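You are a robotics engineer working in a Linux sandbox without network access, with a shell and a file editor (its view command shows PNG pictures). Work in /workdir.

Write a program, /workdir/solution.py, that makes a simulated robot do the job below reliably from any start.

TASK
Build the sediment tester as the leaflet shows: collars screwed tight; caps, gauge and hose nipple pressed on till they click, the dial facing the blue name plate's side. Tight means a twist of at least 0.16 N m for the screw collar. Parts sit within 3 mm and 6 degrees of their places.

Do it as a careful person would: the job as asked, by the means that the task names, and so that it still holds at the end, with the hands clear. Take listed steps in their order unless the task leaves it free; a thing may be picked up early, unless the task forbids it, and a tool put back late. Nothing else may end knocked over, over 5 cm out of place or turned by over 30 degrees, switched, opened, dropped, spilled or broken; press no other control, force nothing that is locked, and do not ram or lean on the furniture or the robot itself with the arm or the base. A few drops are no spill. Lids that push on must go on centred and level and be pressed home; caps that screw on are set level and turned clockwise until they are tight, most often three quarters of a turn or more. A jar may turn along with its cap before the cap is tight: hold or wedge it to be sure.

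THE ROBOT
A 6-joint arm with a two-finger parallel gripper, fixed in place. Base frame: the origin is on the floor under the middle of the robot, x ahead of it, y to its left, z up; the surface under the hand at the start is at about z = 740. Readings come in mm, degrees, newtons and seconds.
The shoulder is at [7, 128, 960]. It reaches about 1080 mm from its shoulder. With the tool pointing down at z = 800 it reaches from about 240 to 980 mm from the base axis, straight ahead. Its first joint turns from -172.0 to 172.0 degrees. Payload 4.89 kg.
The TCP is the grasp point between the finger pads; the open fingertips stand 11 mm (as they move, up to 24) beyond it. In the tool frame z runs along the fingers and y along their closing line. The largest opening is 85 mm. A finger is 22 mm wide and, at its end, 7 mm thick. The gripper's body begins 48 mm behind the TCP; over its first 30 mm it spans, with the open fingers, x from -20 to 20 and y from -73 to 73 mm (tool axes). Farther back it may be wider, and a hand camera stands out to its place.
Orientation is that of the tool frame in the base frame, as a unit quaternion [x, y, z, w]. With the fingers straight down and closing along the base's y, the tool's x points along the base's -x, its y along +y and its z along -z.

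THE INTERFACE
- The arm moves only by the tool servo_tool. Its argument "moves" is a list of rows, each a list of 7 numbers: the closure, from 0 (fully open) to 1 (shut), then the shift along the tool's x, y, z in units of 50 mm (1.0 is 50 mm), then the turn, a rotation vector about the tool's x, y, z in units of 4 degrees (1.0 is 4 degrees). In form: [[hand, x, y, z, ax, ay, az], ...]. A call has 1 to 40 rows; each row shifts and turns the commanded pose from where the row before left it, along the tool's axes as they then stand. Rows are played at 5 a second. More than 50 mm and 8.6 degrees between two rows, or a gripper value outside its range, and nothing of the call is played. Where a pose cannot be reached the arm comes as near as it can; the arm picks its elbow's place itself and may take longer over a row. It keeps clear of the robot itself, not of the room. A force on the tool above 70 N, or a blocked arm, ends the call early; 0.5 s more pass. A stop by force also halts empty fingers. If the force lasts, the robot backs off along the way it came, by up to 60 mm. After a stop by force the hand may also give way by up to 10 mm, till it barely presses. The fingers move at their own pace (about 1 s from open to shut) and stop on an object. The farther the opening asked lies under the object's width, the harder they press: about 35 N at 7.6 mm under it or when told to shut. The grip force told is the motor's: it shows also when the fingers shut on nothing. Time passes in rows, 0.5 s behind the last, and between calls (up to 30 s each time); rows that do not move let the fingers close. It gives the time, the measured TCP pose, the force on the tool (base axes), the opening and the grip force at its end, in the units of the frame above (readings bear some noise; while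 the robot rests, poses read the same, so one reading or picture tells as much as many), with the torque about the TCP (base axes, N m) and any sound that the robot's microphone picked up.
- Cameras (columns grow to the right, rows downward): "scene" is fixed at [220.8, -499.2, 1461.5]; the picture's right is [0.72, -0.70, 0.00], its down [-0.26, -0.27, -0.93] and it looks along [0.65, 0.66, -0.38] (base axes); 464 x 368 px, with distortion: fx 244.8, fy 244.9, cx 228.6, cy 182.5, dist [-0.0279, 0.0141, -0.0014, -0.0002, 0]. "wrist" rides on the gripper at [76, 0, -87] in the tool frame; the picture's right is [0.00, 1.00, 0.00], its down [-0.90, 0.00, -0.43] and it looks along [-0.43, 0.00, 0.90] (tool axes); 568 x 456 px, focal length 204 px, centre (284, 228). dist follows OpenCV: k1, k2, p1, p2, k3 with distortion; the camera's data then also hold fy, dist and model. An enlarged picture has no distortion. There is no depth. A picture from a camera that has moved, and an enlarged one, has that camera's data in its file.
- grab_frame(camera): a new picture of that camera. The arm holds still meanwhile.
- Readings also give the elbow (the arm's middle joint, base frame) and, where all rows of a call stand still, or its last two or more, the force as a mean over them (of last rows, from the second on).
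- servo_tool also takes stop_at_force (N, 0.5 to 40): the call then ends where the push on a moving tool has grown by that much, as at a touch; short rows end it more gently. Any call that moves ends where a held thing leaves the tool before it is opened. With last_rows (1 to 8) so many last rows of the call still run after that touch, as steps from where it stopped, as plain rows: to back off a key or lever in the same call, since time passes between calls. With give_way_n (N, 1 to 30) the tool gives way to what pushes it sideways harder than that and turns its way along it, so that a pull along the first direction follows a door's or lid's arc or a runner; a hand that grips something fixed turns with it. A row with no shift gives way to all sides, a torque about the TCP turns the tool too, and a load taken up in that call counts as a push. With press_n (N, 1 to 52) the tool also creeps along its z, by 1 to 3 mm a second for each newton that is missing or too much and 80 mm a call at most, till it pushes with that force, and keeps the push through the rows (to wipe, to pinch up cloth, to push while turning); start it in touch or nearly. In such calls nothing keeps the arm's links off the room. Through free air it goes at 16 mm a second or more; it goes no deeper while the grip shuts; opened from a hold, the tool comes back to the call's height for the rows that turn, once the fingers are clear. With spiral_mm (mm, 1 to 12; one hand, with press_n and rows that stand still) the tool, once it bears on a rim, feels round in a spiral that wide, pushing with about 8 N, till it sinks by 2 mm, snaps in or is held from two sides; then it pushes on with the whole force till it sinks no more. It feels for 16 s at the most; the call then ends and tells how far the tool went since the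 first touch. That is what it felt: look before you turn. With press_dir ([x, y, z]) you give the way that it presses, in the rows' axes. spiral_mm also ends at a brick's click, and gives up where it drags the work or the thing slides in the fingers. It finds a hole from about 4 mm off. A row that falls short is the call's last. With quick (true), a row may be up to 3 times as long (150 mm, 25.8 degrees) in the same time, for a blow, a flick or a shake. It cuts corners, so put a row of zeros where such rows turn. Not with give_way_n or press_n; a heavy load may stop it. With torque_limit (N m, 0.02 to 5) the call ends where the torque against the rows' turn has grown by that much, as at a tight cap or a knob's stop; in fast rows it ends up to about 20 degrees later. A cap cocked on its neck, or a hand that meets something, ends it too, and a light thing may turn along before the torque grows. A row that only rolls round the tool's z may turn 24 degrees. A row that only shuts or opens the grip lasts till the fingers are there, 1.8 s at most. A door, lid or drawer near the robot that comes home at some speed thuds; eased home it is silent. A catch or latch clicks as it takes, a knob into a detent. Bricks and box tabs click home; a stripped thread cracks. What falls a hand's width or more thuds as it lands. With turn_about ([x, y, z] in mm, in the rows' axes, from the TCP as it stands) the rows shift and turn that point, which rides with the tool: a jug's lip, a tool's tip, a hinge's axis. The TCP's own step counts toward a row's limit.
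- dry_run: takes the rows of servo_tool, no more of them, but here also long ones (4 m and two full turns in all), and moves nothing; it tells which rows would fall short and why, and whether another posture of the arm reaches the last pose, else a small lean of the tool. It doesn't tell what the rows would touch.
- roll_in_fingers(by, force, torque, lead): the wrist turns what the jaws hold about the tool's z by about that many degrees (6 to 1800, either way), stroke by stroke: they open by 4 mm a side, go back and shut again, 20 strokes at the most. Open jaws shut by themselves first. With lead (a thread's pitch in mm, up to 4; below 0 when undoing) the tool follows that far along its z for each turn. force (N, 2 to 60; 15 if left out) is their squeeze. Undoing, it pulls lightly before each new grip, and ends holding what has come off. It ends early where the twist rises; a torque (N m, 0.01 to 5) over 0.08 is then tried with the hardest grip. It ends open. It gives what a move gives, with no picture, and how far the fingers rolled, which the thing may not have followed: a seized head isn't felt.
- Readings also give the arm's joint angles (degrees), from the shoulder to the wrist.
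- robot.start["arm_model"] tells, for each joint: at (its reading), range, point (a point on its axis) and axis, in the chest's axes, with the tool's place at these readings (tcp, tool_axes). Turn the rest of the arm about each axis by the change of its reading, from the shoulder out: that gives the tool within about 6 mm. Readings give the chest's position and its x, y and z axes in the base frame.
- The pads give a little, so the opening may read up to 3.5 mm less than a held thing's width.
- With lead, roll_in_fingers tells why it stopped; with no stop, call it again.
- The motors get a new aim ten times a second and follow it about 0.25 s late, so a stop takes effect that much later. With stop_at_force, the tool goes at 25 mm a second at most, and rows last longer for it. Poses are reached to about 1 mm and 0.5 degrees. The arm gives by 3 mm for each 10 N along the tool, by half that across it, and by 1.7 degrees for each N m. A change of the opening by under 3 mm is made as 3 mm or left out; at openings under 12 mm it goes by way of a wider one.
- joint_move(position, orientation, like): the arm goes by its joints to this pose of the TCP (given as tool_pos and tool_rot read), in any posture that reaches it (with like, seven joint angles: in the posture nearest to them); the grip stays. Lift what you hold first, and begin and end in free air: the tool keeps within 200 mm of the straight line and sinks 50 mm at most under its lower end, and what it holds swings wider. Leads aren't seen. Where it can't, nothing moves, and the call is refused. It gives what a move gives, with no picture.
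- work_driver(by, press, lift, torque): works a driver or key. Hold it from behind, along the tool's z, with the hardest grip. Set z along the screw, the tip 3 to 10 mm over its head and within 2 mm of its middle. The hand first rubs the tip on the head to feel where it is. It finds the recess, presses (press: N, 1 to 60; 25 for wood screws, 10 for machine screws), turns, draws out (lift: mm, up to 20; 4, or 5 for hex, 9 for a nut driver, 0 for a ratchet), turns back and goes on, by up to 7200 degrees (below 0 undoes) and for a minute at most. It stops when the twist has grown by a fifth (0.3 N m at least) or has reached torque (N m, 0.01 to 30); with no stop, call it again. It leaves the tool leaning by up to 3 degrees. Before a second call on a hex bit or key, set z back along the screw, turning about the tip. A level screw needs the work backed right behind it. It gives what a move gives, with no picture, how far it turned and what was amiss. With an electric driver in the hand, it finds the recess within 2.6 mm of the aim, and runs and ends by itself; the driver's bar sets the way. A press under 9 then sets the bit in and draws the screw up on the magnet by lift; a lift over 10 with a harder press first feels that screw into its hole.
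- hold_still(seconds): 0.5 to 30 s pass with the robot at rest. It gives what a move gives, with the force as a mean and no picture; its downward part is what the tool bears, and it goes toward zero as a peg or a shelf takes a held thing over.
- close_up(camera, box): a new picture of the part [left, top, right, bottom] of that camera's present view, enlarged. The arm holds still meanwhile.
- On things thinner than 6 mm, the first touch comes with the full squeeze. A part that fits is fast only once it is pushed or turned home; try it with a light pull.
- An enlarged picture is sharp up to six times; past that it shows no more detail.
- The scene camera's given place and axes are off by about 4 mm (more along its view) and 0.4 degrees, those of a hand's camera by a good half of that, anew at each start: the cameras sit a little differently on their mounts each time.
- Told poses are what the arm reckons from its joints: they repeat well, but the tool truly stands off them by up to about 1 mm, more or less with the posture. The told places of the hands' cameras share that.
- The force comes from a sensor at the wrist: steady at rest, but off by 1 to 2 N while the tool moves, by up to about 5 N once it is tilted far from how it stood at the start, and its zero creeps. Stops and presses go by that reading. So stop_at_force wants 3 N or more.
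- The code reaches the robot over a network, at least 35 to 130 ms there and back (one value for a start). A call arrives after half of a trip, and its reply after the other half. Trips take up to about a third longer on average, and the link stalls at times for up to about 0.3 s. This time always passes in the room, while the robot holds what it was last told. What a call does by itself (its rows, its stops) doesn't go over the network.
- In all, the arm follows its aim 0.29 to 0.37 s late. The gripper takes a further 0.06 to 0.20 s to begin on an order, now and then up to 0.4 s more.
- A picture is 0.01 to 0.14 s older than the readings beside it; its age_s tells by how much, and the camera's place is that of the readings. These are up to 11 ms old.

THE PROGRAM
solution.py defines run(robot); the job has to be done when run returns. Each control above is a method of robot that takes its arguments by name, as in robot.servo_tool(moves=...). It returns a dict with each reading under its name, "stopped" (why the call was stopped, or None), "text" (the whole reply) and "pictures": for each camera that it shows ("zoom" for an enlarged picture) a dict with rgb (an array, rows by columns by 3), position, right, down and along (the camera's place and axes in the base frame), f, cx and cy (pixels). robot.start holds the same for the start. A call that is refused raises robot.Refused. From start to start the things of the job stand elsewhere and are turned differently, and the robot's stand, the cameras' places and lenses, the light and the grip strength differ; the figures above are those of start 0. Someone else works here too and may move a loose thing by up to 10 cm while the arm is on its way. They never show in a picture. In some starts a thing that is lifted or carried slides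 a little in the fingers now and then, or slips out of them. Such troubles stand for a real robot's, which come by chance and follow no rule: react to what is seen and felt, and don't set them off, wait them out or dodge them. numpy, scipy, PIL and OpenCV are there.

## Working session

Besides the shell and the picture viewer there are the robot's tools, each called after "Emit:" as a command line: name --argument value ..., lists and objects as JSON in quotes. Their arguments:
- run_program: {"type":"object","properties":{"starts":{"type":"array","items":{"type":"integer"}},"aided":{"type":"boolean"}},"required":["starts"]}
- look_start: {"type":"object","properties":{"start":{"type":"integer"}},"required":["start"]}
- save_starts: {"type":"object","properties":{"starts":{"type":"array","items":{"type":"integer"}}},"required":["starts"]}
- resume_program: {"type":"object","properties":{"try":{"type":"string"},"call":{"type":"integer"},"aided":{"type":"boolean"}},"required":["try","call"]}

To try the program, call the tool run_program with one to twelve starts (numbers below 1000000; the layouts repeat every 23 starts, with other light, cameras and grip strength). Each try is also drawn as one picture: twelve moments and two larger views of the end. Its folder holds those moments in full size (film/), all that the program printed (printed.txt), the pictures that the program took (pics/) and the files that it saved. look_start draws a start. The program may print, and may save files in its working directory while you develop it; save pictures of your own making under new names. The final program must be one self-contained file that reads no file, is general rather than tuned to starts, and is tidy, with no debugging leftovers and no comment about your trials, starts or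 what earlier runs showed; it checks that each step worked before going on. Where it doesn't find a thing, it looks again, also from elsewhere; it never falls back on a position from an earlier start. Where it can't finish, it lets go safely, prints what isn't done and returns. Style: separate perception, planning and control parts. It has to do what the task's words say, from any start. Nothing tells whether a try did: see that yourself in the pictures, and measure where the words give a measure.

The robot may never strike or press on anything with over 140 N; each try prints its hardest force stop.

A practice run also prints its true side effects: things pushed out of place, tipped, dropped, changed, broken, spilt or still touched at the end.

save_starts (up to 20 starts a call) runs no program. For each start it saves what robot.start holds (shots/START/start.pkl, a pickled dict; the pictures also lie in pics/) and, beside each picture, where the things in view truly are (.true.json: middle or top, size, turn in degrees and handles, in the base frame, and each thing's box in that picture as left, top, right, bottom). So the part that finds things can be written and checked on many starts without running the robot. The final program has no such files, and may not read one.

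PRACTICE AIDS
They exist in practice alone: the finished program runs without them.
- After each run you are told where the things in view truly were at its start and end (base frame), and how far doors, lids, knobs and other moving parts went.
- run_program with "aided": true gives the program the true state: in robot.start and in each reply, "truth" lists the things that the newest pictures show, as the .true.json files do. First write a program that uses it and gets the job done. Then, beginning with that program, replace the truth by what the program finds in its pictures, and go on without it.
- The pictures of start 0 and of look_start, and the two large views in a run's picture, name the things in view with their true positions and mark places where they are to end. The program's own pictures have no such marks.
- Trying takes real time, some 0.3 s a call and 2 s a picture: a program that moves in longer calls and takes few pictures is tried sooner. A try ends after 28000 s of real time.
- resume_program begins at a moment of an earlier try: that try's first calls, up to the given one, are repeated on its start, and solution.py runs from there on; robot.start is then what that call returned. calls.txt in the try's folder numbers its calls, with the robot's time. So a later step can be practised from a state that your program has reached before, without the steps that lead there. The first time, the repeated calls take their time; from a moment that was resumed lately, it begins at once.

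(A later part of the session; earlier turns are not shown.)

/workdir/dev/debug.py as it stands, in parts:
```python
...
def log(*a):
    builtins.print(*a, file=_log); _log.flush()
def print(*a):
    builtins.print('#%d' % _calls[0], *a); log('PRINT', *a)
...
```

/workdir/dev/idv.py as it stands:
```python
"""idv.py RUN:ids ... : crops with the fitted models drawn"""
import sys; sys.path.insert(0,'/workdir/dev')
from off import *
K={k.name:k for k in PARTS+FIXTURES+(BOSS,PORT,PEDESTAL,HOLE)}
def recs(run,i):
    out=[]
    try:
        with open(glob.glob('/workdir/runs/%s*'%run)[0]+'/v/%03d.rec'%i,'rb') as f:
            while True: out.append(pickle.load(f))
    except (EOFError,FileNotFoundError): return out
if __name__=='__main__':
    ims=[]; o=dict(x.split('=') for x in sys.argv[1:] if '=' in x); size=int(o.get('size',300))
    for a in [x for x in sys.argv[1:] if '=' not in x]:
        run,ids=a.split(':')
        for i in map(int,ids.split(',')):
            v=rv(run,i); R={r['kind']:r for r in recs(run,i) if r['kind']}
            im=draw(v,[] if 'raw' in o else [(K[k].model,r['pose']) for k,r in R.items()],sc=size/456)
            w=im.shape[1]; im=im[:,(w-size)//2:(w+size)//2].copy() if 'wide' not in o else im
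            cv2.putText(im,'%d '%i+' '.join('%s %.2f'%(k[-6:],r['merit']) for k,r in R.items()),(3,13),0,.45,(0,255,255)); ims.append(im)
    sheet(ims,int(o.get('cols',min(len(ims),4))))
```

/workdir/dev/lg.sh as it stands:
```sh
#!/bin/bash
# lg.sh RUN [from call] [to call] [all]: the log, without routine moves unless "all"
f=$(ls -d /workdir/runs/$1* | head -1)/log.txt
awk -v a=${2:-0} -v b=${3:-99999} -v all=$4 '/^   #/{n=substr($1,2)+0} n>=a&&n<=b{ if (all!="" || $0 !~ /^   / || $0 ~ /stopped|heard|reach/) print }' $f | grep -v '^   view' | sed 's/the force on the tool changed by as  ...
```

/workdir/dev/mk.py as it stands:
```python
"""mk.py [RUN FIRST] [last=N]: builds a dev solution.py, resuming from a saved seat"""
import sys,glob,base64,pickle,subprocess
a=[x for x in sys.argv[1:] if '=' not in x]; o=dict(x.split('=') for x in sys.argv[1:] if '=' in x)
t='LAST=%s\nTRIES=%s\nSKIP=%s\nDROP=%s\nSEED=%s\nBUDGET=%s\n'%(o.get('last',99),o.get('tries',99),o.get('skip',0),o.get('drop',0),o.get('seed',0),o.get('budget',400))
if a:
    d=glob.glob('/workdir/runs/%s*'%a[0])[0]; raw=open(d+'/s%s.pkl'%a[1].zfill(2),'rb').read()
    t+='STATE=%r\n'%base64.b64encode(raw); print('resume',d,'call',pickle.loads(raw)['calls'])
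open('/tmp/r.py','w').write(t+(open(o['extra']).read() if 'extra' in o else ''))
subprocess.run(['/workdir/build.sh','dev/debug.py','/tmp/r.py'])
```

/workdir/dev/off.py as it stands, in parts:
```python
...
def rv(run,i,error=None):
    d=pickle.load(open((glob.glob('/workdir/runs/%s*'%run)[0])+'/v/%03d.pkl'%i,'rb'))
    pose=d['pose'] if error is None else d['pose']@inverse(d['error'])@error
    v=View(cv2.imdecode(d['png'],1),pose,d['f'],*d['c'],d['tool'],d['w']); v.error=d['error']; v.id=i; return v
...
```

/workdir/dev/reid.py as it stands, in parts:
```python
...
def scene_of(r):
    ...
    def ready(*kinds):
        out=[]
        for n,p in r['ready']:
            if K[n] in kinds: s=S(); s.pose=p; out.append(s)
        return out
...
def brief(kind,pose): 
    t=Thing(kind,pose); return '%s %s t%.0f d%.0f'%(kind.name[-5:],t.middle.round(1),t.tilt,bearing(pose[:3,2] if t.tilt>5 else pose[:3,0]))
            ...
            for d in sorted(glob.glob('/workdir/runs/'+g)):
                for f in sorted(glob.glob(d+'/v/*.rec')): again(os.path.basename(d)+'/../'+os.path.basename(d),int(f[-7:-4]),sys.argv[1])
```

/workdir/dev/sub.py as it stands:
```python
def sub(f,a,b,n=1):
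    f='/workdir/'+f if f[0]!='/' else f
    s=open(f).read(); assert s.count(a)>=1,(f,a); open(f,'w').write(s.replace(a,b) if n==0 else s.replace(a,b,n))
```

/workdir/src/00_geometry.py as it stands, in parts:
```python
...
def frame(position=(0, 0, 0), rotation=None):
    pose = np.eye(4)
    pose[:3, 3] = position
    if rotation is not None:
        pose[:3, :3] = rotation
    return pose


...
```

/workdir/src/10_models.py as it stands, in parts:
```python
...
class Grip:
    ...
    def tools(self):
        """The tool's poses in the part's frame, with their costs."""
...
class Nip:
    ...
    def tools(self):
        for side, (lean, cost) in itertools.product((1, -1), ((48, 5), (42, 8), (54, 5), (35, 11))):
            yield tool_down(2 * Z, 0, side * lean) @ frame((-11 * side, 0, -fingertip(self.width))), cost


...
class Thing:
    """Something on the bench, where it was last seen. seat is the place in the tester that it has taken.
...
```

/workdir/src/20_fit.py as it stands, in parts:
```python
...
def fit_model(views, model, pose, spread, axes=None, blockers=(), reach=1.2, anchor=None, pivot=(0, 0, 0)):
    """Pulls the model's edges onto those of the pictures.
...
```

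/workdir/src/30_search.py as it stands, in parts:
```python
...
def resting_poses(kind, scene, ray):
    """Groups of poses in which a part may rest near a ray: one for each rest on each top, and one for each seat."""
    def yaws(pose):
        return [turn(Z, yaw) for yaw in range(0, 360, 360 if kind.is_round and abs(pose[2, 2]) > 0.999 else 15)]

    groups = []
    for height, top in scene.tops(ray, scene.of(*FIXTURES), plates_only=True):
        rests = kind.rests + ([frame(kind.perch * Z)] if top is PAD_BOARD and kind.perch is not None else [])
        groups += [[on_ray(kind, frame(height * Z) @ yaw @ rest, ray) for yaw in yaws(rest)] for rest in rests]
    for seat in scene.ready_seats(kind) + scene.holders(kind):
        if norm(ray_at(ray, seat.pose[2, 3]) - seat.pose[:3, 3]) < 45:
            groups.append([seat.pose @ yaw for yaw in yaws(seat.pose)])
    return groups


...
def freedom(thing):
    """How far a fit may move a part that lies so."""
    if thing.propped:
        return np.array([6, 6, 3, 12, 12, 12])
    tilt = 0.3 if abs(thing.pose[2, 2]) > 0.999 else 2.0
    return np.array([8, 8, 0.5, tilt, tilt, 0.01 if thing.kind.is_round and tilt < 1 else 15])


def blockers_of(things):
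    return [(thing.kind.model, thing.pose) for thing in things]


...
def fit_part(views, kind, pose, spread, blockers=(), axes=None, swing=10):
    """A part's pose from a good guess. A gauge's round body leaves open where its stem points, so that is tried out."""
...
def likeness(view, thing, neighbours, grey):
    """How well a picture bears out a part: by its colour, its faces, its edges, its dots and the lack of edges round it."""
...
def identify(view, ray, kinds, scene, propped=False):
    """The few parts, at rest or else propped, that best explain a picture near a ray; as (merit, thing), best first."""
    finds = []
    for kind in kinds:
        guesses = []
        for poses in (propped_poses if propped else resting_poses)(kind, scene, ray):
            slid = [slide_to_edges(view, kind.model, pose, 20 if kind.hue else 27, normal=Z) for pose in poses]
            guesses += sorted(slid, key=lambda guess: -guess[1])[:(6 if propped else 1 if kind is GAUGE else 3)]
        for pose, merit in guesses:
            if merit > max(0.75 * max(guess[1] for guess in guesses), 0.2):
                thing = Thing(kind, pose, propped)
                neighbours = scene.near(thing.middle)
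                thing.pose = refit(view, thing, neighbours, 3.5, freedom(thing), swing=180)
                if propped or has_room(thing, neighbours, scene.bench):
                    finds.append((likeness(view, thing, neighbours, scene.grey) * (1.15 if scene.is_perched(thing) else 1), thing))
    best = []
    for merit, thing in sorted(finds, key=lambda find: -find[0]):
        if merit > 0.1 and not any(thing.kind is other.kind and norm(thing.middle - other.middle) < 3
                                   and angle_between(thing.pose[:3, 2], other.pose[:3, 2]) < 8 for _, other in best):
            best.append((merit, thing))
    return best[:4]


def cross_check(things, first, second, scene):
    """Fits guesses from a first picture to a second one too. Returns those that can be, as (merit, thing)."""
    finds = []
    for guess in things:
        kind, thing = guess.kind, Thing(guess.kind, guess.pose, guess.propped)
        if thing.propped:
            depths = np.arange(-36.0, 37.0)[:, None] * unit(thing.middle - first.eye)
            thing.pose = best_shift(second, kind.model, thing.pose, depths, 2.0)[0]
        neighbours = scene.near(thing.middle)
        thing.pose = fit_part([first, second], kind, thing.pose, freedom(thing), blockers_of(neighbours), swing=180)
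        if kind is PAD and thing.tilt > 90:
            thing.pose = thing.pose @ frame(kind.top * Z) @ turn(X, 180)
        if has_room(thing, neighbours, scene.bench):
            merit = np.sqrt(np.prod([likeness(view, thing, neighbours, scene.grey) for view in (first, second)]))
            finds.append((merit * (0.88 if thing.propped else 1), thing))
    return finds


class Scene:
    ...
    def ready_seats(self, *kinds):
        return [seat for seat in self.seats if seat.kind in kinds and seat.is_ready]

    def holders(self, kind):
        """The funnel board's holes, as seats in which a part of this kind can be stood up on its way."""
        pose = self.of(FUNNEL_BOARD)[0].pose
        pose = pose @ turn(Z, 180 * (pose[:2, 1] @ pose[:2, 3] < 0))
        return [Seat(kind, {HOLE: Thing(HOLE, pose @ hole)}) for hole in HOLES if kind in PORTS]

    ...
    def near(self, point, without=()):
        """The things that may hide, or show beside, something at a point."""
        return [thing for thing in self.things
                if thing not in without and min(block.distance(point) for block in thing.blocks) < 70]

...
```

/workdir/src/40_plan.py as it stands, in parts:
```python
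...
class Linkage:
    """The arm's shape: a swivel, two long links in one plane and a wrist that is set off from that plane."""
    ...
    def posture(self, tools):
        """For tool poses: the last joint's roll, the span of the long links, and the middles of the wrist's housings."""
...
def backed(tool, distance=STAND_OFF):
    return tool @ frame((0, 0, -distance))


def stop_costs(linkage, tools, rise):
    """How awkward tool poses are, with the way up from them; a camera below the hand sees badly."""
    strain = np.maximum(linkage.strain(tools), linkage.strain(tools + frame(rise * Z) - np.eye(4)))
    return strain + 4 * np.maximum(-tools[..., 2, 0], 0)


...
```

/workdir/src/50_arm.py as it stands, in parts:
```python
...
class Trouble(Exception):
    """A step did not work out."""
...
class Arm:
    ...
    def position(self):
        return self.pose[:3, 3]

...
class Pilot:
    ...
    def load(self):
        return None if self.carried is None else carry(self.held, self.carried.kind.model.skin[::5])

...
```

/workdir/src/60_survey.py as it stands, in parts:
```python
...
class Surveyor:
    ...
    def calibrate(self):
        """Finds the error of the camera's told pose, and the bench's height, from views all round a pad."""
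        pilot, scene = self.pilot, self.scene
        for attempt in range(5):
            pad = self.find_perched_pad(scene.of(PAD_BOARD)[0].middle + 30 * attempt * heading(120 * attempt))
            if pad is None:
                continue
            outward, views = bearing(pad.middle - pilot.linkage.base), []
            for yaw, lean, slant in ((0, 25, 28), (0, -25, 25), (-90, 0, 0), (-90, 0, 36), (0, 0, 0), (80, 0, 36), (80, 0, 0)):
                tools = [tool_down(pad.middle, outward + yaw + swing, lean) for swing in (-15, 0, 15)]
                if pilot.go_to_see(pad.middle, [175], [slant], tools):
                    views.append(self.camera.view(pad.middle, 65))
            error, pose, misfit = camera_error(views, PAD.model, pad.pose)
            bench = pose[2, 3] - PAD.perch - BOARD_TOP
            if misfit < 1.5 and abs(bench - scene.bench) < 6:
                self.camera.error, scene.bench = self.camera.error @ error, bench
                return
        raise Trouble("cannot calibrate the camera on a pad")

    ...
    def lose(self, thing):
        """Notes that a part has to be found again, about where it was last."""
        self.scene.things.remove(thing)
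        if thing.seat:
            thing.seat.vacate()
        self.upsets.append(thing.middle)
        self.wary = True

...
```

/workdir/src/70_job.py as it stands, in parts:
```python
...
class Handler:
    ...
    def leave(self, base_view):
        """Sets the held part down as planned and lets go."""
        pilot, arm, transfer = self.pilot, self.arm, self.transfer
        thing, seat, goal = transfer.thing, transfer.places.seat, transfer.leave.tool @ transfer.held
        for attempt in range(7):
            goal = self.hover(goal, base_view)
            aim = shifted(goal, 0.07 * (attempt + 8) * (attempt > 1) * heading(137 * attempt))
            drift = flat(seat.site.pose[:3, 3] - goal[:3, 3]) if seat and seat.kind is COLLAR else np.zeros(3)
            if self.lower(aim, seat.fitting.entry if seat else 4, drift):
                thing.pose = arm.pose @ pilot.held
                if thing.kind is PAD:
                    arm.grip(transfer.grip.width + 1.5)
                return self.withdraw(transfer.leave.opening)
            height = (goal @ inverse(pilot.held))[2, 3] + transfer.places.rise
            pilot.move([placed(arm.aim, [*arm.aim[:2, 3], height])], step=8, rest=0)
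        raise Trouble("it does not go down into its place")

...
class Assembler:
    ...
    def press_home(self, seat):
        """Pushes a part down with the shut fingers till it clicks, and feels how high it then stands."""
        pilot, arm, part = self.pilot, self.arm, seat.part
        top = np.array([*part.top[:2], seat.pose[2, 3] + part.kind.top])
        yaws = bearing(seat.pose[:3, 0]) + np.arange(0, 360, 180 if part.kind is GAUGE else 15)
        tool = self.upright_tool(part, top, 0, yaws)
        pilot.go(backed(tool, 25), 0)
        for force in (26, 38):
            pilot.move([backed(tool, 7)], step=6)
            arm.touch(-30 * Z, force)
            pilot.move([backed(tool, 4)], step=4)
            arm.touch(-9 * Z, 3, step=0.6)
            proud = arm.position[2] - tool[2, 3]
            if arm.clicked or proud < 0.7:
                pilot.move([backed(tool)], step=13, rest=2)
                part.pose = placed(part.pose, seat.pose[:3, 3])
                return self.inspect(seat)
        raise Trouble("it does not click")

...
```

```bash
cd /workdir && for s in 3 5; do echo "== $s"; W=130 dev/lg.sh 045_start$s | grep -E "^(SEAT|PRINT|PLAN|LOSE|MOVED)" | head -24; W=130 dev/lg.sh 045_start$s | grep -E "^SEARCH" | cut -c8- | awk 'NR<=24' ; done
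```

```text
== 3
SEAT 0 pad support try 1 call 212 13:21:06 cpu 91
PLAN 1.3s pad support [575. 568.8 758.6] tilt 0 dir -0 seat [0. -0. 27.] [-0. 0. -1.] | lean 0 roll 8 open 52 c 1.1 | lean 0 roll 
SEAT 1 pad support try 1 call 232 13:21:57 cpu 94
PLAN 1.2s pad support [526.9 617. 758.7] tilt 0 dir -0 seat [0. -0. 27.] [-0. 0. -1.] | lean 0 roll -2 open 52 c 1.0 | lean 0 roll
PRINT pad support: it is not in the fingers
LOSE pad support [671.6 495. 863.4] tilt 0 dir -146
SEAT 1 pad support try 2 call 243 13:22:21 cpu 96
PLAN 3.2s pad support [421.2 743.7 752.6] tilt 0 dir 0 seat [0. -0. 25.] [-0. 0. -1.] | lean 0 roll 10 open 52 c 0.7 | lean 0 roll
SEAT 2 pad support try 1 call 299 13:25:42 cpu 169
PLAN 6.9s pad support [622.2 529.6 760.4] tilt 90 dir -41 park [-5. -0. 17.] [1. 0. -0.1] | lean 7 roll -108 open 52 c 1.4 | lean 
LOSE pad support [571.6 348.2 752.4] tilt 44 dir -150
SEAT 2 pad support try 2 call 313 13:26:18 cpu 177
PLAN 0.8s pad support [572. 347.6 752.] tilt 45 dir -144 seat [0. -0. 25.] [-0. 0. -1.] | lean 45 roll 166 open 52 c 3.9 | lean 0 
SEAT 3 cotton pad try 1 call 334 13:26:59 cpu 182
PLAN 0.9s cotton pad [473. 467. 771.3] tilt 0 dir 0 seat [0. -0. 21.] [-0. 0. -1.] | lean 0 roll 6 open 46 c 0.8 | lean 0 roll 2 o
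PRINT cotton pad: there is no room for the hand
SEAT 3 cotton pad try 2 call 357 13:27:29 cpu 185
PRINT cotton pad: there is no room for the hand
SEAT 3 cotton pad try 3 call 358 13:27:30 cpu 185
PRINT cotton pad: there is no room for the hand
SEAT 3 cotton pad try 4 call 359 13:27:30 cpu 185
PRINT cotton pad: there is no room for the hand
SEAT 3 cotton pad try 5 call 360 13:27:31 cpu 185
PRINT cotton pad: there is no room for the hand
v16 [731. 297.] ['upport', 'on pad', 'funnel', 'collar', 'st cap', ' gauge', 'nipple']
v29 [469. 562.] ['upport', 'on pad', 'funnel', 'collar', 'st cap', 'nipple']
v44 [929. 111.] ['funnel', 'collar', 'nipple']
v50 [731. 296.] ['nipple']
v55 [578. 667.] ['nipple']
v60 [367. 666.] ['nipple']
v65 [365. 455.] ['nipple']
v70 [577. 455.] ['nipple']
v75 [825. 213.] ['nipple']
v80 [825. 2.] ['nipple']
v84 [1028. -0.] ['nipple']
v89 [1028. 212.] ['nipple']
v94 [681. 156.] ['nipple']
v100 [872. 249.] ['nipple']
v105 [778. 440.] ['nipple']
v110 [588. 346.] ['nipple']
v115 [660. 754.] ['nipple']
v120 [273. 759.] ['nipple']
v125 [273. 364.] ['nipple']
v130 [668. 365.] ['nipple']
v135 [734. 306.] ['nipple']
v140 [735. -88.] ['nipple']
v145 [639. 34.] ['nipple']
v150 [989. 209.] ['nipple']
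== 5
SEAT 0 pad support try 1 call 222 13:23:01 cpu 118
PLAN 2.7s pad support [589.7 633.5 753.] tilt 46 dir 40 seat [8. -0. 26.] [-0.5 0. -0.9] | lean 16 roll 1 open 52 c 2.8 | lean 30 
PRINT pad support: the arm does not get there
SEAT 0 pad support try 2 call 226 13:23:13 cpu 121
PLAN 0.9s pad support [589.7 633.5 753.] tilt 46 dir 40 seat [-8. -0. 25.] [0.6 0. -0.8] | lean 13 roll 167 open 52 c 1.9 | lean 3
SEAT 1 pad support try 1 call 245 13:24:00 cpu 123
PLAN 1.2s pad support [489.6 654. 758.8] tilt 0 dir -0 seat [0. -0. 27.] [-0. 0. -1.] | lean 0 roll 2 open 52 c 1.1 | lean 0 roll 
SEAT 2 pad support try 1 call 260 13:24:35 cpu 126
PLAN 0.6s pad support [359.2 764.4 752.7] tilt 0 dir 0 seat [0. -0. 25.] [-0. 0. -1.] | lean 0 roll -1 open 52 c 0.7 | lean 0 roll
SEAT 3 cotton pad try 1 call 278 13:25:19 cpu 127
PLAN 0.6s cotton pad [435.7 504. 771.6] tilt 0 dir 0 seat [0. -0. 21.] [-0. 0. -1.] | lean 0 roll -4 open 46 c 0.8 | lean 0 roll 1
SEAT 4 cotton pad try 1 call 297 13:25:50 cpu 129
PLAN 0.8s cotton pad [387.8 551.9 771.7] tilt 0 dir -0 seat [0. -0. 21.] [-0. 0. -1.] | lean 0 roll 2 open 46 c 0.8 | lean 0 roll 
SEAT 5 cotton pad try 1 call 319 13:26:27 cpu 131
PLAN 0.5s cotton pad [339.8 599.9 771.6] tilt 0 dir 0 seat [0. -0. 21.] [-0. 0. -1.] | lean 0 roll 8 open 46 c 0.8 | lean 0 roll -
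SEAT 6 filter funnel try 1 call 341 13:26:58 cpu 133
PLAN 0.1s filter funnel [884.7 265.1 797.5] tilt 0 dir -0 seat [0. -0. 65.] [-0. 0. -1.] | lean 0 roll 9 open 47 c 0.7 | lean 0 ro
SEAT 7 filter funnel try 1 call 357 13:27:22 cpu 135
PLAN 0.1s filter funnel [946.6 205.7 797.9] tilt 0 dir -0 seat [-7. -0. 64.] [0.1 0. -1.] | lean 8 roll 154 open 47 c 1.3 | lean 8
SEAT 8 filter funnel try 1 call 376 13:27:56 cpu 137
PLAN 0.1s filter funnel [1007.7 146.5 798.] tilt 0 dir -0 seat [-21. -0. 61.] [0.4 0. -0.9] | lean 23 roll 150 open 47 c 1.7 | lea
SEAT 9 screw collar try 1 call 395 13:28:37 cpu 138
PLAN 1.5s screw collar [834.6 213.6 773.8] tilt 0 dir 0 seat [0. -0. 38.] [-0. 0. -1.] | lean 0 roll 6 open 70 c 0.7 | lean 0 roll
SEAT 10 screw collar try 1 call 444 13:31:21 cpu 141
v17 [697. 363.] ['upport', 'on pad', 'funnel', 'collar', 'st cap', ' gauge', 'nipple']
v28 [431. 601.] ['upport', 'on pad', 'funnel', 'collar', 'st cap', ' gauge', 'nipple']
v43 [891. 158.] ['funnel', 'collar', ' gauge', 'nipple']
v56 [696. 360.] ['collar', 'nipple']
v59 [541. 703.] ['collar', 'nipple']
v64 [329. 703.] ['collar', 'nipple']
v69 [327. 491.] ['collar', 'nipple']
v74 [539. 491.] ['collar', 'nipple']
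v79 [785. 258.] ['collar', 'nipple']
v83 [789. 47.] ['nipple']
v88 [995. 48.] ['nipple']
v93 [989. 256.] ['nipple']
v98 [600. 245.] ['nipple']
v101 [811. 266.] ['nipple']
v106 [789. 476.] ['nipple']
v111 [580. 457.] ['nipple']
v116 [623. 790.] ['nipple']
v121 [236. 796.] ['nipple']
v126 [235. 401.] ['nipple']
v131 [629. 401.] ['nipple']
v136 [692. 349.] ['nipple']
v141 [698. -46.] ['nipple']
v146 [1085. -39.] ['nipple']
v151 [516. 146.] ['nipple']
```

```bash
cd /workdir && W=170 dev/lg.sh 045_start3 | grep -E "^(IDENT|CROSS)" | grep -E "nipple|\[8[5-9].\. -[2-5].\.\]"; echo; W=170 dev/lg.sh 044_start3 0 72 | grep -E "^(IDENT|CROSS)" | grep -E "nipple"; echo;  W=170 dev/lg.sh 045_start5 | grep -E "^(IDENT|CROSS)" | grep -E "nipple"; W=170 dev/lg.sh 045_start5 | grep -E "^(SEAT 16|PLAN.*nipple)"
```

```text
IDENT v40 [622. 821.] 0.14 hose nipple [639.7 816.5 749.1] tilt 90 dir 135 0s
IDENT v48 [870. -30.] 0.44 hose nipple [875.3 -35.7 749.] tilt 91 dir -99 0s
CROSS v48 v49 1 0.30 hose nipple [874.9 -36.5 748.1] tilt 91 dir -100
IDENT v49 [871. -38.] 0.52 hose nipple [874.2 -36.7 749.] tilt 90 dir -99 0s
CROSS v49 v48 1 0.30 hose nipple [874.8 -36.5 748.2] tilt 91 dir -99
IDENT v81 [1061. 159.] 0.18 hose nipple [1038. 185.6 749.1] tilt 90 dir 25 | 0.14 hose nipple [1037.2 191.6 749.1] tilt 90 dir -0 1s
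IDENT v82 [868. -35.] 0.53 hose nipple [874.2 -36.1 749.] tilt 90 dir -99 0s
CROSS v82 v83 1 0.30 hose nipple [874.1 -36.8 749.2] tilt 91 dir -98
IDENT v83 [859. -38.] 0.44 hose nipple [874.3 -37.1 749.1] tilt 90 dir -99 0s
CROSS v83 v82 1 0.30 hose nipple [874.1 -36.8 749.2] tilt 91 dir -98
IDENT v96 [642. 192.] 0.15 hose nipple [649.4 173.4 749.1] tilt 89 dir 73 | 0.15 hose nipple [646.6 165.4 757.] tilt 90 dir 73 1s
IDENT v98 [653. 125.] 0.42 hose nipple [678.9 147. 810.3] tilt 0 dir -109 1s
CROSS v98 v99 1 0.12 hose nipple [678.8 147. 810.4] tilt 0 dir -109
IDENT v99 [749. 164.] 0.13 hose nipple [663.8 142.9 810.1] tilt 0 dir -109 0s
IDENT v118 [849. 799.] 0.14 hose nipple [886.6 790.8 749.1] tilt 90 dir 43 | 0.12 hose nipple [877.6 782.8 749.1] tilt 90 dir -164 0s
IDENT v157 [887. 729.] 0.11 hose nipple [901.5 730.6 749.1] tilt 91 dir -43 0s
IDENT v174 P [723. 715.] 0.15 P hose nipple [725.5 686. 761.8] tilt 39 dir -126 | 0.13 P hose nipple [734.2 689.2 758.5] tilt 59 dir -144 1s
IDENT v176 [710. 435.] 0.15 hose nipple [742.3 459.2 749.1] tilt 90 dir -116 | 0.13 hose nipple [742.5 461. 749.1] tilt 90 dir 79 0s
IDENT v176 P [710. 435.] 0.16 P hose nipple [734.3 463.5 763.7] tilt 35 dir 126 | 0.16 P hose nipple [739.7 461.2 755.] tilt 109 dir -86 1s
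IDENT v182 [791. 708.] 0.11 hose nipple [822.8 737.5 749.1] tilt 90 dir 45 1s
IDENT v182 P [791. 708.] 0.21 P hose nipple [803.5 683.8 762.6] tilt 135 dir 27 | 0.13 P hose nipple [806.9 717.2 760.] tilt 55 dir -114 2s
IDENT v185 [872. 782.] 0.18 pad support [865.8 805.5 752.] tilt 44 dir 48 | 0.14 hose nipple [884.3 805.7 749.1] tilt 90 dir -26 1s
IDENT v190 [807. 843.] 0.14 hose nipple [834.7 850.5 749.1] tilt 89 dir -135 | 0.11 hose nipple [837.3 850.5 749.1] tilt 90 dir 59 1s
IDENT v190 P [807. 843.] 0.11 P hose nipple [834.6 849.8 755.5] tilt 80 dir -133 | 0.11 P hose nipple [833.8 845.4 759.] tilt 120 dir 45 2s
IDENT v195 P [619. 524.] 0.46 P pad support [621.9 529.1 761.7] tilt 90 dir -41 | 0.15 P hose nipple [623.1 529.9 762.9] tilt 134 dir 109 2s
IDENT v198 [666. 285.] 0.13 hose nipple [685.7 272. 749.1] tilt 90 dir -121 0s
IDENT v198 P [666. 285.] 0.29 P hose nipple [689.6 298.9 766.1] tilt 157 dir -73 | 0.26 P hose nipple [692.4 307.8 766.2] tilt 20 dir 177 1s
CROSS v198 v200 2 0.18 P hose nipple [698.8 306.4 752.7] tilt 19 dir 177 | 0.00 P hose nipple [689.9 298.8 765.4] tilt 156 dir -73
IDENT v200 [698. 300.] 0.15 hose nipple [683.1 291.7 757.] tilt 90 dir -105 0s
IDENT v200 P [698. 300.] 0.18 P hose nipple [675.6 304.2 766.7] tilt 121 dir 36 | 0.18 P hose nipple [673.7 301.7 768.9] tilt 51 dir -159 1s

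IDENT v40 [622. 820.] 0.13 hose nipple [639.8 816.3 748.8] tilt 90 dir 136 0s
IDENT v48 [870. -30.] 0.45 hose nipple [875.1 -35.7 748.8] tilt 91 dir -99 | 0.15 hose nipple [877. -25.5 748.8] tilt 90 dir 79 0s
CROSS v48 v49 1 0.34 hose nipple [874.7 -36.5 747.8] tilt 91 dir -99
IDENT v49 [870. -38.] 0.52 hose nipple [874.2 -36.7 748.8] tilt 90 dir -99 0s
CROSS v49 v48 1 0.34 hose nipple [874.7 -36.5 747.8] tilt 91 dir -99

IDENT v57 [738. 138.] 0.45 hose nipple [743.1 128.2 749.2] tilt 90 dir 88 0s
CROSS v57 v58 1 0.19 hose nipple [743.3 126.8 748.9] tilt 90 dir 87
IDENT v58 [739. 126.] 0.41 hose nipple [743.2 126.6 749.2] tilt 90 dir 88 0s
CROSS v58 v57 1 0.19 hose nipple [743.3 126.9 748.8] tilt 90 dir 87
IDENT v61 [565. 640.] 0.12 hose nipple [593. 647.7 769.4] tilt 90 dir -72 1s
IDENT v81 [961. 248.] 0.28 hose nipple [926. 270.4 769.4] tilt 90 dir 137 | 0.14 hose nipple [924.2 269.2 769.4] tilt 90 dir -4 1s
CROSS v81 v82 1 0.00 hose nipple [924.6 268.6 769.5] tilt 90 dir 136
IDENT v84 [1021. 207.] 0.21 hose nipple [999.7 235.7 749.2] tilt 90 dir 27 | 0.20 hose nipple [997.5 241.1 749.2] tilt 90 dir 2 1s
IDENT v99 [568. 220.] 0.35 hose nipple [594.8 238.5 810.6] tilt 0 dir -130 0s
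CROSS v99 v100 1 0.17 hose nipple [594.8 238.5 810.7] tilt 0 dir -130
IDENT v100 [661. 269.] 0.16 hose nipple [581. 231.2 810.5] tilt 0 dir -130 | 0.14 hose nipple [682. 296.1 757.3] tilt 90 dir 49 1s
IDENT v152 [496. 23.] 0.11 hose nipple [501.2 32.1 749.2] tilt 92 dir 45 0s
IDENT v164 [911. 784.] 0.19 hose nipple [931.4 787.4 749.3] tilt 90 dir 59 | 0.12 hose nipple [937. 790.4 749.2] tilt 90 dir -137 0s
IDENT v165 [1014. 525.] 0.18 hose nipple [1044.4 541.5 749.3] tilt 90 dir 25 0s
IDENT v168 [647. 395.] 0.20 hose nipple [679.2 394.8 749.2] tilt 90 dir -133 | 0.19 hose nipple [679.4 394.9 749.3] tilt 91 dir 46 1s
IDENT v248 [711. 485.] 0.13 hose nipple [729.1 456.5 749.3] tilt 90 dir -119 | 0.12 hose nipple [729.3 455.8 749.3] tilt 90 dir 60 0s
IDENT v248 P [711. 485.] 0.21 P hose nipple [717.4 455.3 762.9] tilt 41 dir 165 | 0.17 P hose nipple [719.7 455.9 758.4] tilt 57 dir -142 1s
IDENT v263 P [674. 670.] 0.10 P hose nipple [691.5 691.8 754.4] tilt 115 dir -138 1s
IDENT v270 [707. 415.] 0.17 hose nipple [677. 393.4 757.3] tilt 90 dir -118 1s
IDENT v287 [784. 379.] 0.12 hose nipple [814.8 398.2 749.3] tilt 90 dir -103 1s
IDENT v293 [741. 135.] 0.46 hose nipple [743.8 127.2 749.2] tilt 90 dir 88 0s
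IDENT v293 P [741. 135.] 0.40 P hose nipple [743.6 130.4 755.1] tilt 83 dir 88 | 0.22 P hose nipple [742.7 127.9 763.9] tilt 143 dir -91 1s
CROSS v293 v294 2 0.43 hose nipple [743.7 126.8 748.5] tilt 90 dir 88 | 0.39 P hose nipple [743.9 126.8 747.8] tilt 89 dir 88
IDENT v294 [739. 125.] 0.40 hose nipple [743.3 126.4 749.2] tilt 90 dir 88 0s
IDENT v294 P [739. 125.] 0.29 P hose nipple [741.7 126.1 753.] tilt 84 dir 90 | 0.24 P hose nipple [740.9 125.4 754.8] tilt 68 dir 97 1s
CROSS v294 v293 2 0.43 hose nipple [743.7 126.9 748.4] tilt 90 dir 88 | 0.39 P hose nipple [743.9 126.8 747.9] tilt 90 dir 88
IDENT v297 [662. 40.] 0.49 hose nipple [661.6 41.3 749.2] tilt 90 dir -170 0s
IDENT v297 P [662. 40.] 0.47 P hose nipple [661.6 41.3 749.7] tilt 90 dir -170 | 0.23 P hose nipple [658.9 40.4 757.1] tilt 62 dir -168 1s
CROSS v297 v298 2 0.53 hose nipple [661.6 41.2 749.1] tilt 90 dir -170 | 0.46 P hose nipple [661.6 41.2 749.1] tilt 90 dir -170
IDENT v298 [646. 40.] 0.57 hose nipple [661.6 41.2 749.1] tilt 90 dir -170 | 0.29 hose nipple [671.5 43. 749.2] tilt 91 dir 10 0s
IDENT v298 P [646. 40.] 0.48 P hose nipple [658.4 40.9 751.1] tilt 89 dir -170 | 0.31 P hose nipple [643.4 39.5 758.2] tilt 58 dir -176 1s
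CROSS v298 v297 2 0.53 hose nipple [661.6 41.2 749.1] tilt 90 dir -170 | 0.46 P hose nipple [661.6 41.2 749.1] tilt 90 dir -170
SEAT 16 hose nipple try 1 call 679 13:43:35 cpu 158
PLAN 4.1s hose nipple [743.7 126.9 748.4] tilt 90 dir 88 park [-2. 0. 22.] [1. 0. -0.] | lean 0 roll 91 open 27 c 1.9 | lean 0 roll -19 open 32 c 3.8
SEAT 16 hose nipple try 2 call 754 13:46:48 cpu 219
PLAN 2.1s hose nipple [661.6 41.2 749.1] tilt 90 dir -170 seat [-1. -0. 27.] [-0.6 0. -0.8] | lean 52 roll 162 open 32 c 5.4 | lean 38 roll 6 open 32 c 7.2
```

```bash
cd /workdir && python3 - <<'E'
import sys; sys.path.insert(0,'dev')
from sub import sub
sub('src/30_search.py','''        neighbours = scene.near(thing.middle)
        thing.pose = fit_part([first, second], kind, thing.pose, freedom(thing), blockers_of(neighbours), swing=180)
''','''        neighbours = scene.near(thing.middle)
        blockers = blockers_of(neighbours)
        thing.pose = fit_part([first, second], kind, thing.pose, freedom(thing), blockers, swing=180)
''')
sub('src/30_search.py','''            merit = np.sqrt(np.prod([likeness(view, thing, neighbours, scene.grey) for view in (first, second)]))
            finds.append((merit * (0.88 if thing.propped else 1), thing))
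''','''            merits = [likeness(view, Thing(kind, fit_model([view], kind.model, thing.pose, ARM_PLAY, blockers=blockers).pose),
                               neighbours, scene.grey) for view in (first, second)]
            finds.append((np.sqrt(np.prod(merits)) * (0.88 if thing.propped else 1), thing))
''')
sub('src/30_search.py','''def cross_check(''','''ARM_PLAY = np.array([0.3, 0.3, 0.3, 0.01, 0.01, 0.01])


def cross_check(''')
sub('src/30_search.py','''    for seat in scene.ready_seats(kind) + scene.holders(kind):''','''    for seat in [seat for seat in scene.ready_seats(kind) if seat.tries] + scene.holders(kind):''')
sub('dev/off.py',"(glob.glob('/workdir/runs/%s*'%run)[0])","rundir(run)")
sub('dev/off.py',"def rv(","def rundir(run): return sorted(glob.glob('/workdir/runs/%s*'%run))[0]\ndef rv(")
sub('dev/idv.py',"glob.glob('/workdir/runs/%s*'%run)[0]","rundir(run)")
sub('dev/reid.py',"s.pose=p;","s.pose=p; s.tries=1;")
sub('dev/reid.py',"os.path.basename(d)+'/../'+os.path.basename(d)","os.path.basename(d)")
sub('dev/lg.sh','ls -d /workdir/runs/$1* | head -1','ls -d /workdir/runs/$1* | LC_ALL=C sort | head -1')
E
cat > dev/recross.py <<'E'
"""recross.py RUNGLOB.. : runs the cross checks of runs again"""
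import sys,re; sys.path.insert(0,'/workdir/dev')
from reid import *
for g in sys.argv[1:]:
    for d in sorted(glob.glob('/workdir/runs/'+g)):
        run=os.path.basename(d)
        for l in open(d+'/log.txt'):
            m=re.match(r'CROSS v(\d+) v(\d+) (\d+) ?([\d.]*)',l)
            if not m or int(m[1])>int(m[2]): continue
            a,b=int(m[1]),int(m[2]); R=[r for r in recs(run,a) if r['f']=='identify']; va,vb=rv(run,a),rv(run,b); sc=scene_of(R[0])
            F=sorted([f for r in R for f in identify(va,r['ray'],[K[k] for k in r['kinds']],sc,r['propped'])],key=lambda f:-f[0])
            F=[f for f in F if f[0]>max(.25,.6*F[0][0])]
            C=sorted(cross_check([t for _,t in F],va,vb,sc),key=lambda f:-f[0])
            print(run[4:],a,'was',m[4],'now',' | '.join('%.2f %s%s'%(m,'P '*t.propped,brief(t.kind,t.pose)) for m,t in C[:2]),flush=True)
E
export OMP_NUM_THREADS=1; (python3 dev/recross.py '045_start[1-4]' '045_start1[01]' > /tmp/a.txt 2>&1 &  python3 dev/recross.py '045_start[5-9]' > /tmp/b.txt 2>&1; wait); cat /tmp/a.txt /tmp/b.txt | sed 's/  */ /g; s/start/s/' | cut -c1-130
```

```text
s1 22 was 0.40 now 0.43 gauge [772.9 6. 748.5] t89 d103
s1 31 was 0.58 now 0.59 t cap [377.3 557.7 765.9] t0 d-0 | 0.44 t cap [377.3 557.7 765. ] t180 d55
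s1 39 was 0.61 now 0.61 pport [538.1 569. 751.8] t45 d20
s1 50 was 0.53 now 0.54 ipple [827.5 -34.5 748.4] t90 d146
s2 28 was 0.45 now 0.60 t cap [402.5 477.3 765.3] t0 d-0 | 0.19 t cap [403.3 476.8 765.7] t180 d-55
s2 29 was 0.26 now 0.31 pport [508.2 554.7 752.3] t45 d52
s2 41 was 0.46 now 0.57 t cap [313.6 580.5 766.3] t0 d-0 | 0.44 t cap [313.5 580.2 765.6] t180 d70
s2 48 was 0.50 now 0.52 pport [508.7 554.7 752.8] t45 d53
s2 60 was 0.52 now 0.52 gauge [671.6 15.6 748.5] t91 d-62
s2 94 was 0.58 now 0.64 unnel [833.6 147.4 797.5] t0 d-0 | 0.56 P unnel [833.6 147.4 797.5] t0 d0
s2 141 was 0.55 now 0.55 ipple [ 661.2 -111.9 749. ] t90 d170 | 0.48 P ipple [ 661.2 -111.9 749. ] t90 d170
s3 18 was 0.52 now 0.57 unnel [985.3 158.5 796.6] t0 d-0
s3 20 was 0.48 now 0.48 gauge [725.9 69.5 747.2] t89 d166
s3 48 was 0.30 now 0.46 ipple [874.9 -36.5 748.1] t91 d-100
s3 82 was 0.30 now 0.46 ipple [874.1 -36.8 749.2] t91 d-98
s3 98 was 0.12 now 0.12 ipple [678.8 147. 810.4] t0 d-109
s3 173 was 0.23 now 0.46 pport [622.2 530.9 758.6] t90 d-41 | 0.39 P pport [622.4 530.8 758.1] t90 d-42
s3 195 was 0.50 now 0.51 pport [622.2 529.6 760.4] t90 d-41 | 0.45 P pport [622.1 529.5 760.7] t90 d-41
s3 198 was 0.18 now 0.18 P ipple [698.8 306.4 752.7] t19 d177 | 0.00 P ipple [689.9 298.8 765.4] t156 d-73
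s3 207 was 0.80 now 0.80 pport [572. 347.6 752. ] t45 d-144 | 0.71 P pport [572. 347.6 752. ] t45 d-144
s4 18 was 0.57 now 0.58 t cap [503. 368.4 765.6] t0 d-0 | 0.43 t cap [503. 368.4 764.7] t180 d14
s4 19 was 0.47 now 0.47 ipple [754.6 -40.1 748.3] t90 d-8
s4 20 was 0.52 now 0.52 gauge [812.7 -1.8 748.2] t89 d-153
s4 22 was 0.45 now 0.46 pport [567.3 479. 751.8] t45 d58
s4 34 was 0.55 now 0.56 t cap [388.7 442.5 765.6] t0 d-0 | 0.46 t cap [388.7 442.5 764.7] t180 d70
s4 116 was 0.58 now 0.59 gauge [674.9 52.9 748.3] t90 d-170 | 0.52 P gauge [675. 52.9 748.3] t90 d-170
s4 125 was 0.52 now 0.53 ipple [671.2 20.3 748.5] t90 d-170 | 0.46 P ipple [671.3 20.2 748.4] t90 d-170
s10 36 was 0.36 now 0.62 pport [401.4 706.7 753.2] t45 d96
s10 50 was 0.48 now 0.48 gauge [749.9 -7.6 749.1] t91 d106
s11 21 was 0.12 now 0.12 pport [536. 447. 771.1] t1 d0
s11 28 was 0.53 now 0.58 t cap [399.6 534.1 766.2] t0 d-0 | 0.45 t cap [399.6 534. 765.4] t180 d57
s11 34 was 0.35 now 0.37 pport [442.2 636.6 751.8] t47 d122
s11 79 was 0.51 now 0.54 gauge [692.5 -36.7 748.9] t91 d-134
s5 21 was 0.30 now 0.36 pport [589.7 633.5 753. ] t46 d40 | 0.09 pport [593.3 617.4 771.9] t46 d44
s5 29 was 0.46 now 0.52 t cap [390.7 650.9 766.2] t0 d-0 | 0.39 t cap [390.6 650.8 765.5] t180 d50
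s5 44 was 0.55 now 0.63 ollar [957.6 94.6 773.6] t0 d-0
s5 45 was 0.22 now 0.59 ollar [895.2 153.2 774.7] t0 d-0
s5 48 was 0.30 now 0.39 gauge [841.6 1.8 748.1] t88 d129
s5 57 was 0.19 now 0.28 ipple [743.3 126.8 748.9] t90 d87
s5 81 was 0.00 now 0.00 ipple [924.6 268.6 769.5] t90 d136
s5 99 was 0.17 now 0.17 ipple [594.8 238.5 810.7] t0 d-130
s5 293 was 0.43 now 0.45 ipple [743.7 126.8 748.5] t90 d88 | 0.39 P ipple [743.9 126.8 747.8] t89 d88
s5 297 was 0.53 now 0.53 ipple [661.6 41.2 749.1] t90 d-170 | 0.46 P ipple [661.6 41.2 749.1] t90 d-170
s6 18 was 0.60 now 0.64 t cap [498.8 508.6 766.5] t0 d0 | 0.43 t cap [498.9 508.6 765.7] t180 d-31
s6 45 was 0.48 now 0.50 gauge [790.5 119.9 749.9] t89 d-140
s6 46 was 0.52 now 0.53 ipple [881.7 -20.8 749.3] t90 d-68
s6 57 was 0.69 now 0.74 pport [529. 574.1 772. ] t44 d-63
s7 17 was 0.48 now 0.54 ipple [752.7 148.1 749.3] t91 d-143
s7 46 was 0.46 now 0.48 gauge [781.9 -1.5 748.9] t90 d-85
s7 52 was 0.75 now 0.76 pport [520.2 533.8 758.6] t0 d-0 | 0.67 P pport [520.2 533.8 758.6] t0 d0
s8 27 was 0.45 now 0.57 t cap [393.5 622.6 766.2] t0 d-0 | 0.44 t cap [393.4 622.4 765.5] t180 d64
s8 45 was 0.47 now 0.47 gauge [882.5 -20.4 748.9] t90 d120
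s8 46 was 0.53 now 0.53 ipple [826.8 13.7 748.9] t90 d-166
s8 65 was 0.63 now 0.64 P n pad [404.7 479.1 767.9] t26 d147 | 0.62 P n pad [404.7 479.1 767.9] t26 d147
s8 89 was 0.67 now 0.68 unnel [1013.1 111.9 797.8] t0 d-0 | 0.60 P unnel [1013. 111.9 797.8] t0 d-0
s8 128 was 0.47 now 0.49 gauge [902.7 -42.2 749. ] t89 d127 | 0.42 P gauge [902.7 -42.2 749. ] t90 d127
s8 132 was 0.55 now 0.55 gauge [ 692.7 -102.7 749.1] t90 d170 | 0.49 P gauge [ 692.6 -102.7 749.1] t90 d170
s9 22 was 0.42 now 0.49 pport [578.3 563.9 751.2] t45 d48
s9 33 was 0.59 now 0.59 t cap [448.7 505.6 765.2] t0 d0 | 0.43 t cap [448.6 505.5 764.4] t180 d71
s9 48 was 0.45 now 0.45 ipple [839.2 3.4 748.4] t90 d79
s9 49 was 0.48 now 0.48 gauge [787.3 19. 748.1] t90 d155
s9 56 was 0.78 now 0.84 pport [598.9 472.8 757.1] t0 d-0 | 0.73 P pport [599. 472.9 757.1] t1 d-0
```

```bash
cd /workdir && W=200 dev/lg.sh 045_start5 221 227 all; W=150 dev/lg.sh 045_start3 241 300 | grep -vE "^(SEARCH|FIX)" | cut -c1-150 | grep -vE "\] [0-9]+s$" | head -40
```

```text
 #223 t301 [686.1 356.8 885.2] F [0. 0.8 2.6] Tw -0.02 w 85.2 0.1
STAND v171 station [698.36 360.09 820.58] d [-0.35 -1.49 0.23] axis [-0.2 -0.2] yaw -129.8 m 0.68
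 #225 t304 [609.2 648.3 825.7] F [0.4 -1.4 -0.1] Tw 0.01 w 52.3 0.0 out of reach, approached as far as the arm can: row 11 (row 11: joint 3 at its end (1 is at the shoulder); sho
PRINT pad support: the arm does not get there
 #226 t306 [609. 648.3 825.5] F [0.7 -1.4 -0.1] Tw 0.01 w 52.3 0.0
SEAT 0 pad support try 2 call 226 13:23:13 cpu 121
PLAN 0.9s pad support [589.7 633.5 753.] tilt 46 dir 40 seat [-8. -0. 25.] [0.6 0. -0.8] | lean 13 roll 167 open 52 c 1.9 | lean 37 roll -45 open 52 c 5.3
 #227 t310 [707.7 414.2 857.5] F [2.9 -2.2 1.3] Tw 0.01 w 85.2 0.1
STAND v172 station [698.43 360.25 820.3] d [0.07 0.16 -0.28] axis [-0.1 -0.3] yaw -129.8 m 0.55
 #241 t284 [672.1 494.4 892.2] F [0.3 0.4 -0.2] Tw -0.01 w 24.1 0.1 heard: thud stopped in row 8: the held thing left the tool
PRINT pad support: it is not in the fingers
LOSE pad support [671.6 495. 863.4] tilt 0 dir -146
SEAT 1 pad support try 2 call 243 13:22:21 cpu 96
IDENT v173 [623. 527.] 0.59 pad support [621.9 530.9 759.1] tilt 90 dir -41 | 0.33 pad support [632.4 521.6 759.1] tilt 89 dir 139 1s
IDENT v173 P [623. 527.] 0.57 P pad support [620.7 530.7 761.5] tilt 90 dir -41 | 0.28 P pad support [623. 530.4 758.2] tilt 57 dir -55 2s
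IDENT v174 P [723. 715.] 0.15 P hose nipple [725.5 686. 761.8] tilt 39 dir -126 | 0.13 P hose nipple [734.2 689.2 758.5] tilt 59 dir -144 1s
IDENT v176 [710. 435.] 0.15 hose nipple [742.3 459.2 749.1] tilt 90 dir -116 | 0.13 hose nipple [742.5 461. 749.1] tilt 90 dir 79 0s
IDENT v176 P [710. 435.] 0.16 P hose nipple [734.3 463.5 763.7] tilt 35 dir 126 | 0.16 P hose nipple [739.7 461.2 755.] tilt 109 dir -86 1s
CROSS v173 v178 2 0.23 pad support [622.2 530.9 758.6] tilt 90 dir -41 | 0.22 P pad support [622.4 530.8 758.1] tilt 90 dir -42
IDENT v178 [622. 530.] 0.43 pad support [622.1 529.4 759.2] tilt 90 dir -41 | 0.24 pad support [625.1 526.9 759.1] tilt 91 dir 138 1s
IDENT v178 P [622. 530.] 0.47 P pad support [622.2 528.9 760.5] tilt 90 dir -41 | 0.26 P pad support [621.7 527.8 765.3] tilt 126 dir -30 3s
CROSS v178 v173 2 0.23 pad support [622.2 530.9 758.6] tilt 90 dir -41 | 0.23 P pad support [622.4 530.8 758.1] tilt 90 dir -42
IDENT v180 [810. 561.] 0.16 pad support [796.9 582.8 752.] tilt 44 dir 122 | 0.16 pad support [809.7 581.5 759.1] tilt 90 dir 32 1s
IDENT v180 P [810. 561.] 0.16 P pad support [780.9 578. 762.8] tilt 89 dir 130 | 0.12 P pad support [810.1 579.3 765.7] tilt 129 dir -109 2s
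IDENT v182 [791. 708.] 0.11 hose nipple [822.8 737.5 749.1] tilt 90 dir 45 1s
IDENT v182 P [791. 708.] 0.21 P hose nipple [803.5 683.8 762.6] tilt 135 dir 27 | 0.13 P hose nipple [806.9 717.2 760.] tilt 55 dir -114 2s
IDENT v183 P [898. 634.] 0.16 P pad support [890.7 640.3 755.6] tilt 44 dir 41 | 0.13 P pad support [921.7 634.8 757.2] tilt 15 dir 45 2s
IDENT v185 [872. 782.] 0.18 pad support [865.8 805.5 752.] tilt 44 dir 48 | 0.14 hose nipple [884.3 805.7 749.1] tilt 90 dir -26 1s
IDENT v185 P [872. 782.] 0.23 P pad support [870.3 768.1 762.5] tilt 80 dir 142 | 0.16 P pad support [875. 796.3 756.2] tilt 40 dir 41 2s
IDENT v186 [725. 630.] 0.14 pad support [718.2 633.8 752.] tilt 43 dir 18 | 0.11 pad support [737.1 632. 759.1] tilt 90 dir -118 1s
IDENT v186 P [725. 630.] 0.18 P pad support [732.1 619.8 767.] tilt 111 dir -118 | 0.11 P pad support [703.2 651.5 759.2] tilt 56 dir 29 2s
IDENT v187 [1030. 621.] 0.14 pad support [1038.6 625.1 752.] tilt 44 dir 45 | 0.12 pad support [1039.2 625.7 752.] tilt 44 dir 59 1s
IDENT v187 P [1030. 621.] 0.16 P pad support [1042.3 622.7 756.5] tilt 39 dir 41 2s
IDENT v188 [705. 376.] 0.18 pad support [713.3 360.8 759.1] tilt 92 dir -17 | 0.17 pad support [713.3 361.5 767.] tilt 91 dir -16 2s
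IDENT v188 P [705. 376.] 0.22 P pad support [730.5 392.1 763.4] tilt 89 dir 161 | 0.19 P pad support [726. 365. 762.1] tilt 76 dir 173 2s
IDENT v190 [807. 843.] 0.14 hose nipple [834.7 850.5 749.1] tilt 89 dir -135 | 0.11 hose nipple [837.3 850.5 749.1] tilt 90 dir 59 1s
IDENT v190 P [807. 843.] 0.11 P hose nipple [834.6 849.8 755.5] tilt 80 dir -133 | 0.11 P hose nipple [833.8 845.4 759.] tilt 120 dir 45 2s
IDENT v191 [736. 612.] 0.13 pad support [734.7 625.2 752.3] tilt 0 dir 0 | 0.12 pad support [737.4 606.9 752.] tilt 44 dir 57 1s
IDENT v191 P [736. 612.] 0.19 P pad support [713.1 637. 763.1] tilt 68 dir 34 | 0.16 P pad support [732.6 607.8 766.6] tilt 115 dir -152 2s
IDENT v193 [809. 553.] 0.15 pad support [831.9 541.8 752.] tilt 44 dir 44 | 0.11 pad support [815.7 562.6 752.] tilt 44 dir 59 1s
IDENT v193 P [809. 553.] 0.19 P pad support [834.5 546. 762.] tilt 70 dir 32 | 0.16 P pad support [817.9 567.3 764.1] tilt 153 dir -121 2s
IDENT v195 [619. 524.] 0.47 pad support [622.4 530.5 759.1] tilt 90 dir -41 | 0.24 pad support [632.8 521.3 759.1] tilt 89 dir 139 1s
IDENT v195 P [619. 524.] 0.46 P pad support [621.9 529.1 761.7] tilt 90 dir -41 | 0.15 P hose nipple [623.1 529.9 762.9] tilt 134 dir 109 2s
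IDENT v198 [666. 285.] 0.13 hose nipple [685.7 272. 749.1] tilt 90 dir -121 0s
IDENT v198 P [666. 285.] 0.29 P hose nipple [689.6 298.9 766.1] tilt 157 dir -73 | 0.26 P hose nipple [692.4 307.8 766.2] tilt 20 dir 177 1s
CROSS v195 v199 2 0.50 pad support [622.2 529.6 760.4] tilt 90 dir -41 | 0.44 P pad support [622.1 529.5 760.7] tilt 90 dir -41
IDENT v199 [622. 531.] 0.57 pad support [622.8 529.5 759.2] tilt 90 dir -41 | 0.31 pad support [633.4 520.3 759.1] tilt 90 dir 139 1s
IDENT v199 P [622. 531.] 0.56 P pad support [622.3 529.5 760.3] tilt 90 dir -41 | 0.17 P pad support [605.4 529.8 766.3] tilt 103 dir 134 1s
CROSS v199 v195 2 0.50 pad support [622.2 529.6 760.4] tilt 90 dir -41 | 0.44 P pad support [622.1 529.5 760.7] tilt 90 dir -41
```

```bash
cd /workdir && cat > /tmp/t.py <<'E'
import sys; sys.path.insert(0,'/workdir/dev')
from off import *
d=pickle.load(open('runs/045_start5/s0002.pkl','rb')); L=Linkage.__new__(Linkage); L.__dict__.update(d['link'])
t=d['tried'][-1]; print(L.__dict__)
for T in (t,backed(t),d['aim']): print(T[:3,3],T[:3,2],L.posture(T)[:2])
E
python3 /tmp/t.py; grep -h "out of reach" runs/04[3-5]*/log.txt | cut -c1-230 | awk '{$1=$1};1' | head
```

```text
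{'base': array([ 60.,   0., 960.]), 'reach': 808.0460622577654, 'offset': np.float64(134.04616000000001), 'link': 99.94838754124481, 'hand': 242.07001909391028}
[601.66 643.44 777.07] [-0.21 -0.17 -0.96] (np.float64(1.2294182072934006), np.float64(803.1506835965228))
[611.96 652.19 825.21] [-0.21 -0.17 -0.96] (np.float64(1.2243402838559787), np.float64(822.5312583535087))
[609.2 648.3 825.7] [-0.2  -0.17 -0.97] (np.float64(1.2974060089201322), np.float64(815.7015665461145))
#225 t304 [609.2 648.3 825.7] F [ 0.4 -1.4 -0.1] Tw 0.01 w 52.3 0.0 out of reach, approached as far as the arm can: row 11 (row 11: joint 3 at its end (1 is at the shoulder); sho
```

```bash
cd /workdir && python3 - <<'E'
import sys; sys.path.insert(0,'dev')
from sub import sub
sub('src/40_plan.py','''    """How awkward tool poses are, with the way up from them; a camera below the hand sees badly."""
    strain = np.maximum(linkage.strain(tools), linkage.strain(tools + frame(rise * Z) - np.eye(4)))
    return strain + 4 * np.maximum(-tools[..., 2, 0], 0)
''','''    """How awkward tool poses are, with the ways up and back from them; a camera below the hand sees badly."""
    strain = np.max([linkage.strain(poses) for poses in (tools, tools + frame(rise * Z) - np.eye(4), backed(tools))], 0)
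    return strain + 4 * np.maximum(-tools[..., 2, 0], 0)
''')
f='src/70_job.py'
sub(f,'''            proud = arm.position[2] - tool[2, 3]
            if arm.clicked or proud < 0.7:
''','''            proud = arm.position[2] - tool[2, 3]
            if proud < -3:
                self.surveyor.lose(part)
                raise Trouble("the fingers do not meet it")
            if arm.clicked or proud < 0.7:
''')
sub(f,'for attempt in range(7):','for attempt in range(5):')
sub(f,'0.07 * (attempt + 8) * (attempt > 1)','0.1 * (attempt + 5) * (attempt > 1)')
E
python3 dev/mk.py drop=0.25 seed=1
```

```text
(no output)
```

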